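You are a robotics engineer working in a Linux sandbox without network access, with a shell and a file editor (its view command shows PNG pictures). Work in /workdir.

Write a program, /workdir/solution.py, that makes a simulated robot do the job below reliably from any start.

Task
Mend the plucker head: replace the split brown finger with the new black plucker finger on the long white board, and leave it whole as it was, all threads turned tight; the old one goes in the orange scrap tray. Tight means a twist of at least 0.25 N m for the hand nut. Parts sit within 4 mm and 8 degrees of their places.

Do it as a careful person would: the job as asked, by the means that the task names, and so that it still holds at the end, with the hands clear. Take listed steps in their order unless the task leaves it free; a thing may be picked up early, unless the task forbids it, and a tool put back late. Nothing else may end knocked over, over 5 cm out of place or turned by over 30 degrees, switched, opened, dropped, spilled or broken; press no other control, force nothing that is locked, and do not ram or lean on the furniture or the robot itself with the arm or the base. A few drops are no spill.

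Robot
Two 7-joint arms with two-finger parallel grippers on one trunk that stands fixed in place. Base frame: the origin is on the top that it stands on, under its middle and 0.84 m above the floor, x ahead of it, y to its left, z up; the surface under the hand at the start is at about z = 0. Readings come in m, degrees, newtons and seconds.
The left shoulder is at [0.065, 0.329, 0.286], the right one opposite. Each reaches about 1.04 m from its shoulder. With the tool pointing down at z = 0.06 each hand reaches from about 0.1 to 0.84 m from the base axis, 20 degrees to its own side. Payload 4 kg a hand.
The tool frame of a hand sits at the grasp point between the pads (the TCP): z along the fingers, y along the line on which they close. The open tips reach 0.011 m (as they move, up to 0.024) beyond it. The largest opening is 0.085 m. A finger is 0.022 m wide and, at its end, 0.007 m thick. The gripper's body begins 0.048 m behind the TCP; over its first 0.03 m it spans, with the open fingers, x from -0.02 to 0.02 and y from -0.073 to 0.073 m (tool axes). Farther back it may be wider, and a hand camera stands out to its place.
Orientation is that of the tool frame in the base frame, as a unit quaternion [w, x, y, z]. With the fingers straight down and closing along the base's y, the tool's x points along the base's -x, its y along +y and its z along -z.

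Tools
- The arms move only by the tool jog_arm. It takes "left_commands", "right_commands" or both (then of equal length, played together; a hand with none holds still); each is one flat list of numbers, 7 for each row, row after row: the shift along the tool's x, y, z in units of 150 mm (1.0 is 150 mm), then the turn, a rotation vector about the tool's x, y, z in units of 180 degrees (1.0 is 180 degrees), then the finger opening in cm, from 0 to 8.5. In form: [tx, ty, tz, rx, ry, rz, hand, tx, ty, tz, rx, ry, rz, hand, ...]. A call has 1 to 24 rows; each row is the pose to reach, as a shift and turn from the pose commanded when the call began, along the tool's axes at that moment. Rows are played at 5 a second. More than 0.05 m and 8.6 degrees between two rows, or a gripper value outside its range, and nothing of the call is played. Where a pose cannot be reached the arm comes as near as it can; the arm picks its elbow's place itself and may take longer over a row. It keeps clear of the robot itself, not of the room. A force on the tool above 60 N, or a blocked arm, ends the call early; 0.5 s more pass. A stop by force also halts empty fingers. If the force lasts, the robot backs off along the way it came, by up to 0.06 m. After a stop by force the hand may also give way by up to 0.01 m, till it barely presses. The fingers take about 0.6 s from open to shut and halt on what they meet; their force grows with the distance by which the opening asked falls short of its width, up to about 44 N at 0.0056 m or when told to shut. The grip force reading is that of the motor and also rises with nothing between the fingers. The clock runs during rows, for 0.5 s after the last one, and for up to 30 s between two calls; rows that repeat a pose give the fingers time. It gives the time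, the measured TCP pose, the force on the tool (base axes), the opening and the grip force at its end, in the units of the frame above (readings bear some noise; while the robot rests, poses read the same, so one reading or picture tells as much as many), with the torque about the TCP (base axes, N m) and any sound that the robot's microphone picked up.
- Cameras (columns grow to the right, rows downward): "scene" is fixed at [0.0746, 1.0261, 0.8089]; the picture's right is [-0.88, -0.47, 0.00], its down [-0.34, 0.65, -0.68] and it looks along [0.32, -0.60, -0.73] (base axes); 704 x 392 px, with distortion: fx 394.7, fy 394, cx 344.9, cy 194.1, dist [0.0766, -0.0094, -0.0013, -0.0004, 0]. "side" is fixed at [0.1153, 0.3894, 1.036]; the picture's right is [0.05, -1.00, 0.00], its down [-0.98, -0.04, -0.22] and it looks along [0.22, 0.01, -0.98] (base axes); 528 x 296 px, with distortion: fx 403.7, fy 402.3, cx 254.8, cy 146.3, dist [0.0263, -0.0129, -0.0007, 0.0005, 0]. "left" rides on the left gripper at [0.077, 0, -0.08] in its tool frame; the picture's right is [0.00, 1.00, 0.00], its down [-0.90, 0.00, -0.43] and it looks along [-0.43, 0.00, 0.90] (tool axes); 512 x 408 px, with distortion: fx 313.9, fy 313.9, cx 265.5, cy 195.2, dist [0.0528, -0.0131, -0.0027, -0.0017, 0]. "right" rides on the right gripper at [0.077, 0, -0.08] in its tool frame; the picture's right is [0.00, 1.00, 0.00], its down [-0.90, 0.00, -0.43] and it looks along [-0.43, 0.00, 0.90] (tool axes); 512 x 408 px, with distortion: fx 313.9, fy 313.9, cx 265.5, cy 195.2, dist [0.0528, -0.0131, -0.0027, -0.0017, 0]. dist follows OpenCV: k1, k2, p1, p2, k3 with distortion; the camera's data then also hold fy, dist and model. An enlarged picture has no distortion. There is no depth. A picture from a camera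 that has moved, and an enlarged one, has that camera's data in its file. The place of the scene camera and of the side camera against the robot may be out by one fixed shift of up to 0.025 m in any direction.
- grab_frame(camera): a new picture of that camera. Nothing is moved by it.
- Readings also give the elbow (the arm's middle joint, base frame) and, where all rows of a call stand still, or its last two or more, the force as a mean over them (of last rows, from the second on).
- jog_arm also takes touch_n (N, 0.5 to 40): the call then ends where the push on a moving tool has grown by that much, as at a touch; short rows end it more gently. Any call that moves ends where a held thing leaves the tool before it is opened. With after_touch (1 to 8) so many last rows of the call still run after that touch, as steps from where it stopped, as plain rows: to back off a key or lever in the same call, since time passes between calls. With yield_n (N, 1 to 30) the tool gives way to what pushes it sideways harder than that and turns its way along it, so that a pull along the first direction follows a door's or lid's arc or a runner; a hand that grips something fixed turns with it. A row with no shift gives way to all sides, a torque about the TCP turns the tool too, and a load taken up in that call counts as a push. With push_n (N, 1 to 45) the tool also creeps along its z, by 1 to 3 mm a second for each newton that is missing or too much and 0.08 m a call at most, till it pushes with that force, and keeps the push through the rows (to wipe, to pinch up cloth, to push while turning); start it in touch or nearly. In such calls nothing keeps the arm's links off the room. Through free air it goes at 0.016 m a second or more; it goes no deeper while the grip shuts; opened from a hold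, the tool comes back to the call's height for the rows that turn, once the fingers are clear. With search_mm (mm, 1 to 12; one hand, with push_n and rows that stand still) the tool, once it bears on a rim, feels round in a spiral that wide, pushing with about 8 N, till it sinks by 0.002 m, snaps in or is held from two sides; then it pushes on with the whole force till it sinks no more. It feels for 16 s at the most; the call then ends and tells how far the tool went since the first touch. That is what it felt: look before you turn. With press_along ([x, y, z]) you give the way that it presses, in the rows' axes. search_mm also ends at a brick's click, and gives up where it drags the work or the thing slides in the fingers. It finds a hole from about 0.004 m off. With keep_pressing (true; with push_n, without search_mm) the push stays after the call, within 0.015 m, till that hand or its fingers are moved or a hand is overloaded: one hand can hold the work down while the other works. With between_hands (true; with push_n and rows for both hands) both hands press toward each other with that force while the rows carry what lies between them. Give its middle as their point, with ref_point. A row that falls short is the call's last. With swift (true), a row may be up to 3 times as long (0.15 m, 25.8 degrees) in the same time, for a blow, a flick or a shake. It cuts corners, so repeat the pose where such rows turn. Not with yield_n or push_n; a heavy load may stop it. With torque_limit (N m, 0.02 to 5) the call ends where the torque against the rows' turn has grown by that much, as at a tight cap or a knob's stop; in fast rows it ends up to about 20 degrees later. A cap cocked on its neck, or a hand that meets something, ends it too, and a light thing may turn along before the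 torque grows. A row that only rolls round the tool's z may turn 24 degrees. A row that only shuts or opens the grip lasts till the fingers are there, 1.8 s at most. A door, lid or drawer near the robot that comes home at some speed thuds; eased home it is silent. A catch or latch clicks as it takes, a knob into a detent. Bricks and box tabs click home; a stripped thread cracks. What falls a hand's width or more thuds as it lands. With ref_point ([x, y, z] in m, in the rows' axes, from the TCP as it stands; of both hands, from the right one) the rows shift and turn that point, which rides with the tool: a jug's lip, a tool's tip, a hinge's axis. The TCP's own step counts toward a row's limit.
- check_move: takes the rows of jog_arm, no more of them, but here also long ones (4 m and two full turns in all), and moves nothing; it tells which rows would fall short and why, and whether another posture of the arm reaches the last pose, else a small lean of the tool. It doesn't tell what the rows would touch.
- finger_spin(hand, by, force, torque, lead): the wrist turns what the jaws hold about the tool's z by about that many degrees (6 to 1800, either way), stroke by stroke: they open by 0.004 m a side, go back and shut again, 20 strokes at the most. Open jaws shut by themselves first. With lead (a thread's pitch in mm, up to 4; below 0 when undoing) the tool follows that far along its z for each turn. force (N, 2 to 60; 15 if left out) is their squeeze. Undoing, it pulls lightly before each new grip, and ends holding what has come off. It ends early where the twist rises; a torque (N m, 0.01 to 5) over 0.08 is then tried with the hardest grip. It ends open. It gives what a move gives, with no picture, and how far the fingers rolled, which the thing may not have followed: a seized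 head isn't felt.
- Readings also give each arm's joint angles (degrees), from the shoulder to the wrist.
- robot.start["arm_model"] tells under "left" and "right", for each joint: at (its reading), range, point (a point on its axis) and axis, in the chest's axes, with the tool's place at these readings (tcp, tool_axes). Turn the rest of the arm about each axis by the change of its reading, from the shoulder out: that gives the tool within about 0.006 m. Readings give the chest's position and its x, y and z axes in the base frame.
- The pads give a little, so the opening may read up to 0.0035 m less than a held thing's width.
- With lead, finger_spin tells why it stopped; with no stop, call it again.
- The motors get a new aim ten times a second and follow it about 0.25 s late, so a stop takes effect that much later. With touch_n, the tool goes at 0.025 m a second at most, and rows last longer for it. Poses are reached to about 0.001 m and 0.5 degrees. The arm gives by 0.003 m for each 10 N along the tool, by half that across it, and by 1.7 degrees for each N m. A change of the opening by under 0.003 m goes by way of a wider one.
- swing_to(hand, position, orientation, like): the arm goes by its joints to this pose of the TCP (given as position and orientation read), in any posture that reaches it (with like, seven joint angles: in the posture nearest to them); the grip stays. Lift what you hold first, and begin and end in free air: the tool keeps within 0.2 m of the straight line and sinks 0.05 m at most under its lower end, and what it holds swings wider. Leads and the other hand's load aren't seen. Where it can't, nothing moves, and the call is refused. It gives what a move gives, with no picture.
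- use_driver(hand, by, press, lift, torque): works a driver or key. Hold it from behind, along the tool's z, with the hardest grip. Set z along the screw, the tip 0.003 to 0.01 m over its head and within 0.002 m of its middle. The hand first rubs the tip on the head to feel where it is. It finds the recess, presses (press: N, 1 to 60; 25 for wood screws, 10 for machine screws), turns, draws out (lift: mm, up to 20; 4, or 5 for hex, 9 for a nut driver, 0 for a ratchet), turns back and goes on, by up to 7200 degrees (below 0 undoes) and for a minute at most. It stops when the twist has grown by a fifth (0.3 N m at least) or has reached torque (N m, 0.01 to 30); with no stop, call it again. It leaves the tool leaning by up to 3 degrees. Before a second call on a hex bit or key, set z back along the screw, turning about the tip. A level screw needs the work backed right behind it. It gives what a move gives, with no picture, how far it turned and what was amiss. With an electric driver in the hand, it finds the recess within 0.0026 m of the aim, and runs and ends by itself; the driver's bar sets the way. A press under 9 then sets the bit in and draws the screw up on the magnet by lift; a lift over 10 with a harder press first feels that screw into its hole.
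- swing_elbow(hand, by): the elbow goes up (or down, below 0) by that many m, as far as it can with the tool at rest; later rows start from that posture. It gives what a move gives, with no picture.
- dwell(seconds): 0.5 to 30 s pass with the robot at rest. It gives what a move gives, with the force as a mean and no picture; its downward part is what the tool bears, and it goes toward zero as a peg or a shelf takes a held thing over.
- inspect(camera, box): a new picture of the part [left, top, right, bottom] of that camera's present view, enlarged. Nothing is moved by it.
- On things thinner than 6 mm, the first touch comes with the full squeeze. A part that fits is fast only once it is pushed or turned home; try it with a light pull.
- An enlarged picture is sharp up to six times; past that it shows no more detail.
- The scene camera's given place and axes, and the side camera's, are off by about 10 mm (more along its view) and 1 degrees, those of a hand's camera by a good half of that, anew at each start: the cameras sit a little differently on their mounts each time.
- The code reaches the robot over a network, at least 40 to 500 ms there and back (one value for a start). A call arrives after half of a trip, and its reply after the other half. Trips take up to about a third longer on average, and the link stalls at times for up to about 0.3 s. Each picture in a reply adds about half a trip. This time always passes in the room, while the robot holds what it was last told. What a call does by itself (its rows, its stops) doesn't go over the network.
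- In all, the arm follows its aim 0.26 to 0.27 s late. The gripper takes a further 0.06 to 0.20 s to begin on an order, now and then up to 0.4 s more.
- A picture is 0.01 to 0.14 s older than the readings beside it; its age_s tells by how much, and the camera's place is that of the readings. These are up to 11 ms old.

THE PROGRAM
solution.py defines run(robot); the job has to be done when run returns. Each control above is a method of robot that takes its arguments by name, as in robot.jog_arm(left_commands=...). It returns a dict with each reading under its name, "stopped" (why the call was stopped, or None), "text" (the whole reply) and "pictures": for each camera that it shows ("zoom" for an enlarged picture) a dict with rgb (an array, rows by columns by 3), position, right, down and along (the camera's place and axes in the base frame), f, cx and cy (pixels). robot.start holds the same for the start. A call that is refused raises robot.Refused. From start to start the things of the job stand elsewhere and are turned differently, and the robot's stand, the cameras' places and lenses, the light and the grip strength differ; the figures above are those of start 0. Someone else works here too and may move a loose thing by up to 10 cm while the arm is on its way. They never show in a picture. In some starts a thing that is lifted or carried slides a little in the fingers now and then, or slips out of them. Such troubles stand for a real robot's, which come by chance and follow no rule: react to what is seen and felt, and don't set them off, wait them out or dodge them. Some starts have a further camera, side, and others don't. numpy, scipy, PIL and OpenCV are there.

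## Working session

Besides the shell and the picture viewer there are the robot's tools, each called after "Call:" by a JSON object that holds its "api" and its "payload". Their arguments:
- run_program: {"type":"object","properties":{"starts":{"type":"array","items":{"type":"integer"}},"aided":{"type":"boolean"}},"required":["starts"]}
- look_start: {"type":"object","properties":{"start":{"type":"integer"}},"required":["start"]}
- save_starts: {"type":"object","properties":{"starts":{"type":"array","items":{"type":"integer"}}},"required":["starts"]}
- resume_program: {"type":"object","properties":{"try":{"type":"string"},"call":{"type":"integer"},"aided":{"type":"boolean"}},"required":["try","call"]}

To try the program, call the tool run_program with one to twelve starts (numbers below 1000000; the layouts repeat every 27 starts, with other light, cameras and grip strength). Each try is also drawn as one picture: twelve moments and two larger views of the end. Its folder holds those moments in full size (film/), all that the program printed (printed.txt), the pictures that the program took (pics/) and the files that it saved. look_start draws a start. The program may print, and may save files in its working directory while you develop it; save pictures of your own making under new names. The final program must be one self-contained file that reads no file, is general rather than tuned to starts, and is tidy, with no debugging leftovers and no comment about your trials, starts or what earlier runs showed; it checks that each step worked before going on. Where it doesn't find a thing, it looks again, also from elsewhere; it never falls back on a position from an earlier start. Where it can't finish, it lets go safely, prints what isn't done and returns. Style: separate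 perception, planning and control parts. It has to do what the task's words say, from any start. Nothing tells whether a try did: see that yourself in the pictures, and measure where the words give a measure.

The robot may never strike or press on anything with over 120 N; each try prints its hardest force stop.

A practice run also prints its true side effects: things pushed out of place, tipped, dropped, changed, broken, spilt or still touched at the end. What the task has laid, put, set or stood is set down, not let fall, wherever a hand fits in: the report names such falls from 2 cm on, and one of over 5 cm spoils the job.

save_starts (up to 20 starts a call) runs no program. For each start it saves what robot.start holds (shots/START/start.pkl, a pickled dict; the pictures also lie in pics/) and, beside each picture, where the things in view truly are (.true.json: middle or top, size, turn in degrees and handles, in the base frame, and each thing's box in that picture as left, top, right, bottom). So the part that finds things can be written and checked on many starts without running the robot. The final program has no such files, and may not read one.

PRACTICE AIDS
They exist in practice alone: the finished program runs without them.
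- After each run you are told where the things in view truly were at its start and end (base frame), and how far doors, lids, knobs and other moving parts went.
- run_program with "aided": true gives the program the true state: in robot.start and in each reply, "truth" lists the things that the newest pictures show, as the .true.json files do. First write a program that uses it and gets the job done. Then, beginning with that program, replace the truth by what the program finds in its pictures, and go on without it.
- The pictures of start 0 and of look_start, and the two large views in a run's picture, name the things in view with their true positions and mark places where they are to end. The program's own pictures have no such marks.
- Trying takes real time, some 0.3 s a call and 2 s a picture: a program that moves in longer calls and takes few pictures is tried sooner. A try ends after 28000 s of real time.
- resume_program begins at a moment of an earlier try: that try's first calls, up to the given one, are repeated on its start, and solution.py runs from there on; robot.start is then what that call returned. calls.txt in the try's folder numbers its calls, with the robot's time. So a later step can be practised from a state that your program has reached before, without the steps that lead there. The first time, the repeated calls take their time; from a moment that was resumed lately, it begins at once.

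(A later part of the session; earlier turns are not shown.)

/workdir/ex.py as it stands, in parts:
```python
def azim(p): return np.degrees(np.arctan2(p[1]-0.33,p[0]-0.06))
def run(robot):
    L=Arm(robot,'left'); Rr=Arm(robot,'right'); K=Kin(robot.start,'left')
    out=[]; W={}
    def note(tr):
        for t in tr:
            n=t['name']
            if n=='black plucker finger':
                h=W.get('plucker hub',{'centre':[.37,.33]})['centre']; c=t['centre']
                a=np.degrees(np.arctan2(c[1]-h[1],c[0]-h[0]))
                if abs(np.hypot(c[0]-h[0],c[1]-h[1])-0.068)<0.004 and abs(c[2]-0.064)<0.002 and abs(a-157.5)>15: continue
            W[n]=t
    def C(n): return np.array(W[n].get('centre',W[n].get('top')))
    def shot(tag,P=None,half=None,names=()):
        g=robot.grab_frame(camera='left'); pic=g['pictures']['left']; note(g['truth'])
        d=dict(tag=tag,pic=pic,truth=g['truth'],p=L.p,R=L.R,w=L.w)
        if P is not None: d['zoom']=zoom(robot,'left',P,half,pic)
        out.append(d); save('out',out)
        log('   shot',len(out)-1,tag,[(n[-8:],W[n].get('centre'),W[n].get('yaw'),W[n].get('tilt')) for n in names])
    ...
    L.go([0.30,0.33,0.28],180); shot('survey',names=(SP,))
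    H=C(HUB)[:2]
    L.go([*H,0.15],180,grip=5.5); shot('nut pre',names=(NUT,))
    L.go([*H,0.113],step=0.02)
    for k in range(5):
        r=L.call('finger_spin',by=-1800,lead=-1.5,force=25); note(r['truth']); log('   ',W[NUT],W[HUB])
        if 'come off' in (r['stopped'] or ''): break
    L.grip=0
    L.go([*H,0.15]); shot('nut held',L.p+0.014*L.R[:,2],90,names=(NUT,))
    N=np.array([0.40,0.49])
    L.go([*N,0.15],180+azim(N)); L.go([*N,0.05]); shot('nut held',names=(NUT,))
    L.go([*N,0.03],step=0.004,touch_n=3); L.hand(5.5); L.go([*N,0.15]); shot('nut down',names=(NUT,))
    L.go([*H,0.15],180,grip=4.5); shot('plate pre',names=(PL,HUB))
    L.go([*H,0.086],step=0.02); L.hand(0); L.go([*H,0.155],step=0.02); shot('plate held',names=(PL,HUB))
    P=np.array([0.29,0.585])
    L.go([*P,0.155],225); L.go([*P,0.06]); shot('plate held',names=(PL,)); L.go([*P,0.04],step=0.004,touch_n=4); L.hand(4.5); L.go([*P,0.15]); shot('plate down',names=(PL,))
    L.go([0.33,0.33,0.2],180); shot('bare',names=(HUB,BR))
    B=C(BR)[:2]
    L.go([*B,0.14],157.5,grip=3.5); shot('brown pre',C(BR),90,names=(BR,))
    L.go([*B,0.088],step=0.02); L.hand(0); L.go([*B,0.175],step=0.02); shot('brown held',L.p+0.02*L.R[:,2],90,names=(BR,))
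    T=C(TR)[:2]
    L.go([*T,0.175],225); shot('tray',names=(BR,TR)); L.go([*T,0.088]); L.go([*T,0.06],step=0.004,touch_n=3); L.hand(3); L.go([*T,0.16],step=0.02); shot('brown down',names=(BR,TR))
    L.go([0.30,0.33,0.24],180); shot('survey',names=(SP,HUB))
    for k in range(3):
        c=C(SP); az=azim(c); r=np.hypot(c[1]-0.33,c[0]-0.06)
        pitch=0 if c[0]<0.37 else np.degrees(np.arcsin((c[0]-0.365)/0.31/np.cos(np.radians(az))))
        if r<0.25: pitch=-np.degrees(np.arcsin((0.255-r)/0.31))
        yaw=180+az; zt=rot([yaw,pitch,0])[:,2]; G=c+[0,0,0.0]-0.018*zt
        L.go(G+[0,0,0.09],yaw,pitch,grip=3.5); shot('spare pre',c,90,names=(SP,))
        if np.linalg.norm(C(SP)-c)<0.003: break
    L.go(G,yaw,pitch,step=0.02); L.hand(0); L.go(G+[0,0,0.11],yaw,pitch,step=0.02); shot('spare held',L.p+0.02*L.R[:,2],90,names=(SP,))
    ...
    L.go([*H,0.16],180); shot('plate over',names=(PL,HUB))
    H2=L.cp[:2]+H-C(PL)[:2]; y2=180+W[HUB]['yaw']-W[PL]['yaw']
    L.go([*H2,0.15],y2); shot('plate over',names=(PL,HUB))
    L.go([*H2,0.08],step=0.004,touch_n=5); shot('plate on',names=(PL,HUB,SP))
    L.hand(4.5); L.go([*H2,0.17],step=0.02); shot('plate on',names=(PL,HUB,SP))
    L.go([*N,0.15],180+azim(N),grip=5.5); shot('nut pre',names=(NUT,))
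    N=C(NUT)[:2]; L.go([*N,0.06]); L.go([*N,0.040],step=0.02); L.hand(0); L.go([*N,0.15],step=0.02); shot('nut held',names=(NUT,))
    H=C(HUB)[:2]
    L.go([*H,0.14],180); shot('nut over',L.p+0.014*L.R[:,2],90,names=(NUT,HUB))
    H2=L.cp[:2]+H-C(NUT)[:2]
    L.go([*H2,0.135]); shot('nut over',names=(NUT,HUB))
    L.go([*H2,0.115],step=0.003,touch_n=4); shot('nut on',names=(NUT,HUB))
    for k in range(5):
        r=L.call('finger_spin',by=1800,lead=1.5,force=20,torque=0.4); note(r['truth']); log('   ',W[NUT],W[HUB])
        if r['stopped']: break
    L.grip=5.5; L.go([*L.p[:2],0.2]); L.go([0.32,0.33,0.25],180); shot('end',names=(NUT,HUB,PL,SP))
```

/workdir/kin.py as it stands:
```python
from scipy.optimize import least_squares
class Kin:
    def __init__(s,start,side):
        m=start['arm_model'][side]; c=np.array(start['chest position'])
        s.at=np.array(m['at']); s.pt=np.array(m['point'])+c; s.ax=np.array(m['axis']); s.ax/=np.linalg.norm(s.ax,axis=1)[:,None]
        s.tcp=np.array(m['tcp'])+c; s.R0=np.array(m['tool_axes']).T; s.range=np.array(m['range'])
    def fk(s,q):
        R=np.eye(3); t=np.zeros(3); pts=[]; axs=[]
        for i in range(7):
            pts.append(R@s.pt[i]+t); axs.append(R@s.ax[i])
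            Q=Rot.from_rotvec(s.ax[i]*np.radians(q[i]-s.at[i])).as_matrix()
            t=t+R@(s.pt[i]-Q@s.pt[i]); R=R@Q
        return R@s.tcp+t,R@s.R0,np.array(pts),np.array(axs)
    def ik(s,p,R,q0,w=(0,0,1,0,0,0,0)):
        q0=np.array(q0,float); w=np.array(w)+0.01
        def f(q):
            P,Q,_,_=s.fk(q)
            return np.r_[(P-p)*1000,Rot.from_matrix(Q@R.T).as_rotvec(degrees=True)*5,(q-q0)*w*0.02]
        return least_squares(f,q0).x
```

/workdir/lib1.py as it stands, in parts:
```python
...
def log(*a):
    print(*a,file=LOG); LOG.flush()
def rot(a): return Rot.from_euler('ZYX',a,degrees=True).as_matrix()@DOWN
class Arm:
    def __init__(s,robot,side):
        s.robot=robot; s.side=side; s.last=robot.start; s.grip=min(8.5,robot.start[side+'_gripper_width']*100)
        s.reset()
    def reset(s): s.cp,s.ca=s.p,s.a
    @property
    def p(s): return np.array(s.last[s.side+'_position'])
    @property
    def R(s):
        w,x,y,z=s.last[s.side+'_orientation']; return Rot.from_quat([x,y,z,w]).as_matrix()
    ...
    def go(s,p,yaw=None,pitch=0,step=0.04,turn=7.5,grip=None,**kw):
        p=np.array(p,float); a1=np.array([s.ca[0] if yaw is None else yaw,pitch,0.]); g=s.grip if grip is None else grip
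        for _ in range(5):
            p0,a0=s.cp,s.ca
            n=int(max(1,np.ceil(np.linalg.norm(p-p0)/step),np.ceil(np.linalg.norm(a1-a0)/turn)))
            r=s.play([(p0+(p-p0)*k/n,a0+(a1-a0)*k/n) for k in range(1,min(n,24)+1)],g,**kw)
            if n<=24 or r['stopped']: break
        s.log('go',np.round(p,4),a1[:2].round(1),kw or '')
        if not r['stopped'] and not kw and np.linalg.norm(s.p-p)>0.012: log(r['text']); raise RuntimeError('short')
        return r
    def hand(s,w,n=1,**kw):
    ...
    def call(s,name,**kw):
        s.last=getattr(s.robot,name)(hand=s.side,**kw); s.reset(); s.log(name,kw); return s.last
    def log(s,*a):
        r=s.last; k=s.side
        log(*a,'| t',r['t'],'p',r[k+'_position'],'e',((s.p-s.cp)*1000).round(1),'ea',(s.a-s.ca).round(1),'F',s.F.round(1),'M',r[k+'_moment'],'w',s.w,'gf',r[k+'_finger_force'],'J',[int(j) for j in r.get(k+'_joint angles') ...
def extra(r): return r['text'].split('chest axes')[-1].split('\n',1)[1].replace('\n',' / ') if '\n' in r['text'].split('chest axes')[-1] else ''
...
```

```bash
cd /workdir && python3 - <<'E'
s=open('lib1.py').read()
s=s.replace("""        if not r['stopped'] and not kw and np.linalg.norm(s.p-p)>0.012: log(r['text']); raise RuntimeError('short')
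""","""        if not kw and (r['stopped'] or np.linalg.norm(s.p-p)>0.012): raise Halt(r['stopped'] or 'short')
""")
s=s.replace("class Arm:","class Halt(Exception): pass\nclass Arm:")
s=s.replace("""s.log(name,kw); return s.last""","""s.log(name,kw if name!='swing_to' else ''); return s.last
    def elbow(s):
        if abs(s.last['left_joint angles'][2])>15:
            cp,ca=s.cp,s.ca; s.call('swing_elbow',by=0.3); s.cp,s.ca=cp,ca; s.log('elbow')""")
s=s.replace("(r['stopped'] or ''), extra(r))","(r['stopped'] or '')[:60], extra(r)[:150])")
open('lib1.py','w').write(s)
s=open('ex.py').read()
s=s.replace("def run(robot):","def run(robot):\n    try: job(robot)\n    except Halt as e: print('HALT',e)\ndef job(robot):")
s=s.replace("""    L.go([*H,0.15]); shot('nut held',L.p+0.014*L.R[:,2],90,names=(NUT,))
    N=np.array([0.40,0.49])
""","""    L.go([*H,0.15]); L.go([0.33,0.40,0.16],200); L.elbow(); shot('nut held',L.p+0.014*L.R[:,2],90,names=(NUT,))
    N=np.array([0.33,0.07]) if C(SP)[1]>0.3 else np.array([0.235,0.45])
    if C(SP)[1]>0.3: N=np.array([0.30,0.17])
""")
s=s.replace("L.go([*H,0.15],180,grip=4.5); shot","L.go([*H,0.15],180,grip=4.5); L.elbow(); shot")
s=s.replace("P=np.array([0.29,0.585])","P=np.array([0.335,0.575])")
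s=s.replace("L.go([0.33,0.33,0.2],180); shot('bare'","L.go([0.33,0.33,0.2],180); L.elbow(); shot('bare'")
s=s.replace("L.go([0.30,0.33,0.24],180); shot('survey'","L.go([0.30,0.33,0.24],180); L.elbow(); shot('survey'")
s=s.replace("L.go([*H,0.14],180); shot('nut over'","L.go([*H,0.14],180); L.elbow(); shot('nut over'")
s=s.replace("L.go([*L.p[:2],0.2]); L.go([0.32,0.33,0.25],180)","L.go([*L.p[:2],0.15]); L.go([0.32,0.33,0.25],180)")
s=s.replace("L.go([*T,0.175],225); shot('tray',names=(BR,TR)); L.go([*T,0.088]); L.go([*T,0.06]","L.go([*T,0.175],225); shot('tray',names=(BR,TR)); L.go([*T,0.088]); L.go([*T,0.06]")
open('ex.py','w').write(s)
E
cat lib1.py kin.py ex.py > solution.py
```

```text
(no output)
```

Call:
{"api": "run_program", "payload": {"starts": [0,4,6,8,15,23], "aided": true}}

```text
start 0: the program ran to its end; ended at 287 s after 20 calls; force stops 0; side effects: plucker nut is still touched; picture: runs/012_start0/film.png
truly, at the start (base frame, m): black plucker finger middle [0.396, 0.267, 0.064], turned -90.0 degrees; black plucker finger middle [0.433, 0.304, 0.064], turned -90.0 degrees; black plucker finger middle [0.433, 0.356, 0.064], turned -90.0 degrees; black plucker finger middle [0.396, 0.393, 0.064], turned -90.0 degrees; black plucker finger middle [0.344, 0.393, 0.064], turned -90.0 degrees; black plucker finger middle [0.299, 0.186, 0.049], turned -97.0 degrees; black plucker finger middle [0.307, 0.304, 0.064], turned -90.0 degrees; black plucker finger middle [0.344, 0.267, 0.064], turned -90.0 degrees; finger plate middle [0.37, 0.33, 0.069], turned -90.0 degrees; hand nut middle [0.37, 0.33, 0.1], turned -90.0 degrees; split brown finger middle [0.307, 0.356, 0.064], turned -90.0 degrees; plucker scrap top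 [0.34, 0.77, 0.018], turned -90.0 degrees; spice jar middle [0.58, 0.37, 0.54], turned -90.0 degrees; spray bottle trigger middle [0.613, 0.07, 0.225], turned to -0.0 degrees (shut 0.0, open 20.0); measuring jug middle [0.51, -0.07, 0.073], turned -90.0 degrees; plucker hub middle [0.37, 0.33, 0.061], turned -90.0 degrees
truly, at the end (base frame, m): black plucker finger middle [0.395, 0.267, 0.064], turned -90.0 degrees; black plucker finger middle [0.431, 0.304, 0.064], turned -89.0 degrees; black plucker finger middle [0.431, 0.356, 0.064], turned -90.0 degrees; black plucker finger middle [0.394, 0.392, 0.064], turned -89.0 degrees; black plucker finger middle [0.342, 0.391, 0.064], turned -89.0 degrees; black plucker finger middle [0.299, 0.186, 0.049], turned -97.0 degrees; black plucker finger middle [0.306, 0.302, 0.064], turned -89.0 degrees; black plucker finger middle [0.343, 0.266, 0.064], turned -89.0 degrees; finger plate middle [0.369, 0.329, 0.069], turned -89.0 degrees; hand nut middle [0.236, 0.451, 0.053], turned -47.0 degrees; split brown finger middle [0.306, 0.354, 0.064], turned -90.0 degrees; plucker scrap top [0.34, 0.77, 0.018], turned -90.0 degrees; long white board middle [0.33, 0.47, 0.014], turned -90.0 degrees; plucker hub middle [0.369, 0.329, 0.061], turned -90.0 degrees; tomato middle [0.27, -0.18, 0.029], turned 0.0 degrees; steel pan middle [0.32, -0.27, 0.05], turned -90.0 degrees
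truly, parts that move: spray bottle trigger turns from 0 (shut) to 20 (open) degrees: -0 at the start, -0 to -0 on the way, -0 at the end
HALT short

start 4: the program ran to its end; ended at 239 s after 19 calls; force stops 0; side effects: none; picture: runs/012_start4/film.png
truly, at the start (base frame, m): black plucker finger middle [0.396, 0.267, 0.064], turned -90.0 degrees; black plucker finger middle [0.433, 0.304, 0.064], turned -90.0 degrees; black plucker finger middle [0.433, 0.356, 0.064], turned -90.0 degrees; black plucker finger middle [0.396, 0.393, 0.064], turned -90.0 degrees; black plucker finger middle [0.344, 0.393, 0.064], turned -90.0 degrees; black plucker finger middle [0.463, 0.184, 0.049], turned -96.0 degrees; black plucker finger middle [0.307, 0.304, 0.064], turned -90.0 degrees; black plucker finger middle [0.344, 0.267, 0.064], turned -90.0 degrees; finger plate middle [0.37, 0.33, 0.069], turned -90.0 degrees; hand nut middle [0.37, 0.33, 0.1], turned -90.0 degrees; split brown finger middle [0.307, 0.356, 0.064], turned -90.0 degrees; plucker scrap top [0.34, 0.77, 0.018], turned -90.0 degrees; spray bottle trigger middle [0.613, 0.07, 0.225], turned to -0.0 degrees (shut 0.0, open 20.0); food box middle [0.58, 0.0, 0.52], turned -90.0 degrees; measuring jug middle [0.51, -0.07, 0.073], turned -90.0 degrees; lid middle [0.58, 0.0, 0.549], turned -90.0 degrees
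truly, at the end (base frame, m): black plucker finger middle [0.396, 0.267, 0.064], turned -90.0 degrees; black plucker finger middle [0.433, 0.304, 0.064], turned -90.0 degrees; black plucker finger middle [0.433, 0.356, 0.064], turned -90.0 degrees; black plucker finger middle [0.396, 0.393, 0.064], turned -90.0 degrees; black plucker finger middle [0.344, 0.393, 0.064], turned -90.0 degrees; black plucker finger middle [0.463, 0.184, 0.049], turned -95.0 degrees; black plucker finger middle [0.307, 0.304, 0.064], turned -90.0 degrees; black plucker finger middle [0.344, 0.267, 0.064], turned -90.0 degrees; finger plate middle [0.37, 0.33, 0.069], turned -90.0 degrees; hand nut middle [0.293, 0.482, 0.025], turned 161.0 degrees; split brown finger middle [0.307, 0.356, 0.064], turned -90.0 degrees; plucker scrap top [0.34, 0.77, 0.018], turned -90.0 degrees; long white board middle [0.33, 0.47, 0.014], turned -90.0 degrees; plucker hub middle [0.37, 0.33, 0.061], turned -90.0 degrees; tomato middle [0.27, -0.18, 0.029], turned 0.0 degrees; steel pan middle [0.32, -0.27, 0.05], turned -90.0 degrees
truly, parts that move: spray bottle trigger turns from 0 (shut) to 20 (open) degrees: -0 at the start, -0 to -0 on the way, -0 at the end
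HALT stopped in row 1 (left hand): the held thing left the tool; the commanded pose is now the measured one

start 6: the program ran to its end; ended at 243 s after 19 calls; force stops 0; side effects: plucker nut is still touched; picture: runs/012_start6/film.png
truly, at the start (base frame, m): black plucker finger middle [0.396, 0.267, 0.064], turned -90.0 degrees; black plucker finger middle [0.433, 0.304, 0.064], turned -90.0 degrees; black plucker finger middle [0.433, 0.356, 0.064], turned -90.0 degrees; black plucker finger middle [0.396, 0.393, 0.064], turned -90.0 degrees; black plucker finger middle [0.344, 0.393, 0.064], turned -90.0 degrees; black plucker finger middle [0.299, 0.185, 0.049], turned 93.0 degrees; black plucker finger middle [0.307, 0.304, 0.064], turned -90.0 degrees; black plucker finger middle [0.344, 0.267, 0.064], turned -90.0 degrees; finger plate middle [0.37, 0.33, 0.069], turned -90.0 degrees; hand nut middle [0.37, 0.33, 0.1], turned -90.0 degrees; split brown finger middle [0.307, 0.356, 0.064], turned -90.0 degrees; plucker scrap top [0.34, 0.77, 0.018], turned -90.0 degrees; spray bottle trigger middle [0.613, 0.07, 0.225], turned to -0.0 degrees (shut 0.0, open 20.0); measuring jug middle [0.51, -0.07, 0.073], turned -90.0 degrees; plucker hub middle [0.37, 0.33, 0.061], turned -90.0 degrees; spray bottle middle [0.65, 0.07, 0.135], turned 0.0 degrees
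truly, at the end (base frame, m): black plucker finger middle [0.396, 0.267, 0.064], turned -90.0 degrees; black plucker finger middle [0.433, 0.304, 0.064], turned -90.0 degrees; black plucker finger middle [0.433, 0.356, 0.064], turned -90.0 degrees; black plucker finger middle [0.396, 0.393, 0.064], turned -90.0 degrees; black plucker finger middle [0.344, 0.393, 0.064], turned -90.0 degrees; black plucker finger middle [0.299, 0.185, 0.049], turned 93.0 degrees; black plucker finger middle [0.307, 0.304, 0.064], turned -90.0 degrees; black plucker finger middle [0.344, 0.267, 0.064], turned -90.0 degrees; finger plate middle [0.37, 0.33, 0.069], turned -90.0 degrees; hand nut middle [0.234, 0.45, 0.068], turned 124.0 degrees; split brown finger middle [0.307, 0.356, 0.064], turned -90.0 degrees; plucker scrap top [0.34, 0.77, 0.018], turned -90.0 degrees; long white board middle [0.33, 0.47, 0.014], turned -90.0 degrees; plucker hub middle [0.37, 0.33, 0.061], turned -90.0 degrees; tomato middle [0.27, -0.18, 0.029], turned 0.0 degrees; steel pan middle [0.32, -0.27, 0.05], turned -90.0 degrees
truly, parts that move: spray bottle trigger turns from 0 (shut) to 20 (open) degrees: -0 at the start, -0 to -0 on the way, -0 at the end
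HALT short

start 8: the program ran to its end; ended at 241 s after 19 calls; force stops 0; side effects: plucker nut is still touched; picture: runs/012_start8/film.png
truly, at the start (base frame, m): black plucker finger middle [0.396, 0.267, 0.064], turned -90.0 degrees; black plucker finger middle [0.433, 0.304, 0.064], turned -90.0 degrees; black plucker finger middle [0.433, 0.356, 0.064], turned -90.0 degrees; black plucker finger middle [0.396, 0.393, 0.064], turned -90.0 degrees; black plucker finger middle [0.344, 0.393, 0.064], turned -90.0 degrees; black plucker finger middle [0.42, 0.096, 0.049], turned -18.0 degrees; black plucker finger middle [0.307, 0.304, 0.064], turned -90.0 degrees; black plucker finger middle [0.344, 0.267, 0.064], turned -90.0 degrees; finger plate middle [0.37, 0.33, 0.069], turned -90.0 degrees; hand nut middle [0.37, 0.33, 0.1], turned -90.0 degrees; split brown finger middle [0.307, 0.356, 0.064], turned -90.0 degrees; plucker scrap top [0.34, 0.77, 0.018], turned -90.0 degrees; spray bottle trigger middle [0.613, 0.07, 0.225], turned to -0.0 degrees (shut 0.0, open 20.0); measuring jug middle [0.51, -0.07, 0.073], turned -90.0 degrees; spice jar middle [0.58, 0.27, 0.54], turned -90.0 degrees; spray bottle middle [0.65, 0.07, 0.135], turned 0.0 degrees
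truly, at the end (base frame, m): black plucker finger middle [0.396, 0.267, 0.064], turned -90.0 degrees; black plucker finger middle [0.433, 0.304, 0.064], turned -90.0 degrees; black plucker finger middle [0.433, 0.356, 0.064], turned -90.0 degrees; black plucker finger middle [0.396, 0.393, 0.064], turned -90.0 degrees; black plucker finger middle [0.344, 0.393, 0.064], turned -90.0 degrees; black plucker finger middle [0.42, 0.096, 0.049], turned -18.0 degrees; black plucker finger middle [0.307, 0.304, 0.064], turned -90.0 degrees; black plucker finger middle [0.344, 0.267, 0.064], turned -90.0 degrees; finger plate middle [0.37, 0.33, 0.069], turned -90.0 degrees; hand nut middle [0.235, 0.449, 0.058], turned 125.0 degrees; split brown finger middle [0.307, 0.356, 0.064], turned -90.0 degrees; long white board middle [0.33, 0.47, 0.014], turned -90.0 degrees; plucker hub middle [0.37, 0.33, 0.061], turned -90.0 degrees; tomato middle [0.27, -0.18, 0.029], turned 0.0 degrees; steel pan middle [0.32, -0.27, 0.05], turned -90.0 degrees; tomato middle [0.36, -0.19, 0.03], turned 40.0 degrees
truly, parts that move: spray bottle trigger turns from 0 (shut) to 20 (open) degrees: -0 at the start, -0 to -0 on the way, -0 at the end
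HALT short

start 15: the program ran to its end; ended at 357 s after 108 calls; force stops 0; side effects: none; picture: runs/012_start15/film.png
truly, at the start (base frame, m): black plucker finger middle [0.396, 0.267, 0.064], turned -90.0 degrees; black plucker finger middle [0.433, 0.304, 0.064], turned -90.0 degrees; black plucker finger middle [0.433, 0.356, 0.064], turned -90.0 degrees; black plucker finger middle [0.396, 0.393, 0.064], turned -90.0 degrees; black plucker finger middle [0.344, 0.393, 0.064], turned -90.0 degrees; black plucker finger middle [0.228, 0.343, 0.049], turned -11.0 degrees; black plucker finger middle [0.307, 0.304, 0.064], turned -90.0 degrees; black plucker finger middle [0.344, 0.267, 0.064], turned -90.0 degrees; finger plate middle [0.37, 0.33, 0.069], turned -90.0 degrees; hand nut middle [0.37, 0.33, 0.1], turned -90.0 degrees; split brown finger middle [0.307, 0.356, 0.064], turned -90.0 degrees; plucker scrap top [0.34, 0.77, 0.018], turned -90.0 degrees; spray bottle trigger middle [0.613, 0.07, 0.225], turned to -0.0 degrees (shut 0.0, open 20.0); measuring jug middle [0.51, -0.07, 0.073], turned -90.0 degrees; lid middle [0.66, -0.1, 0.228], turned -90.0 degrees; tomato middle [0.36, -0.19, 0.03], turned 40.0 degrees
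truly, at the end (base frame, m): black plucker finger middle [0.396, 0.267, 0.064], turned -90.0 degrees; black plucker finger middle [0.433, 0.304, 0.064], turned -90.0 degrees; black plucker finger middle [0.433, 0.356, 0.064], turned -90.0 degrees; black plucker finger middle [0.396, 0.393, 0.064], turned -90.0 degrees; black plucker finger middle [0.344, 0.393, 0.064], turned -90.0 degrees; black plucker finger middle [0.307, 0.357, 0.064], turned -37.0 degrees; black plucker finger middle [0.307, 0.304, 0.064], turned -90.0 degrees; black plucker finger middle [0.344, 0.267, 0.064], turned -90.0 degrees; finger plate middle [0.371, 0.33, 0.069], turned -90.0 degrees; hand nut middle [0.321, 0.33, 0.065], turned -32.0 degrees; split brown finger middle [0.34, 0.769, 0.053], turned -23.0 degrees; plucker scrap top [0.34, 0.77, 0.018], turned -90.0 degrees; plucker hub middle [0.37, 0.33, 0.061], turned -90.0 degrees; long white board middle [0.33, 0.47, 0.014], turned -90.0 degrees; tomato middle [0.27, -0.18, 0.029], turned 0.0 degrees; steel pan middle [0.32, -0.27, 0.05], turned -90.0 degrees
truly, parts that move: spray bottle trigger turns from 0 (shut) to 20 (open) degrees: -0 at the start, -0 to -0 on the way, -0 at the end

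start 23: the program ran to its end; ended at 245 s after 19 calls; force stops 0; side effects: plucker nut is still touched; picture: runs/012_start23/film.png
truly, at the start (base frame, m): black plucker finger middle [0.396, 0.267, 0.064], turned -90.0 degrees; black plucker finger middle [0.433, 0.304, 0.064], turned -90.0 degrees; black plucker finger middle [0.433, 0.356, 0.064], turned -90.0 degrees; black plucker finger middle [0.396, 0.393, 0.064], turned -90.0 degrees; black plucker finger middle [0.344, 0.393, 0.064], turned -90.0 degrees; black plucker finger middle [0.274, 0.163, 0.049], turned 179.0 degrees; black plucker finger middle [0.307, 0.304, 0.064], turned -90.0 degrees; black plucker finger middle [0.344, 0.267, 0.064], turned -90.0 degrees; finger plate middle [0.37, 0.33, 0.069], turned -90.0 degrees; hand nut middle [0.37, 0.33, 0.1], turned -90.0 degrees; split brown finger middle [0.307, 0.356, 0.064], turned -90.0 degrees; plucker scrap top [0.34, 0.77, 0.018], turned -90.0 degrees; spray bottle trigger middle [0.613, 0.07, 0.225], turned to -0.0 degrees (shut 0.0, open 20.0); food box middle [0.58, 0.0, 0.52], turned -90.0 degrees; lid middle [0.58, 0.0, 0.549], turned -90.0 degrees; measuring jug middle [0.51, -0.07, 0.073], turned -90.0 degrees
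truly, at the end (base frame, m): black plucker finger middle [0.396, 0.267, 0.064], turned -90.0 degrees; black plucker finger middle [0.433, 0.304, 0.064], turned -90.0 degrees; black plucker finger middle [0.433, 0.356, 0.064], turned -90.0 degrees; black plucker finger middle [0.396, 0.393, 0.064], turned -90.0 degrees; black plucker finger middle [0.344, 0.393, 0.064], turned -90.0 degrees; black plucker finger middle [0.274, 0.163, 0.049], turned 180.0 degrees; black plucker finger middle [0.307, 0.304, 0.064], turned -90.0 degrees; black plucker finger middle [0.344, 0.267, 0.064], turned -90.0 degrees; finger plate middle [0.37, 0.33, 0.069], turned -90.0 degrees; hand nut middle [0.234, 0.449, 0.067], turned 124.0 degrees; split brown finger middle [0.307, 0.356, 0.064], turned -90.0 degrees; plucker scrap top [0.34, 0.77, 0.018], turned -90.0 degrees; long white board middle [0.33, 0.47, 0.014], turned -90.0 degrees; plucker hub middle [0.37, 0.33, 0.061], turned -90.0 degrees; tomato middle [0.27, -0.18, 0.029], turned 0.0 degrees; steel pan middle [0.32, -0.27, 0.05], turned -90.0 degrees
truly, parts that move: spray bottle trigger turns from 0 (shut) to 20 (open) degrees: -0 at the start, -0 to -0 on the way, -0 at the end
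HALT short
```

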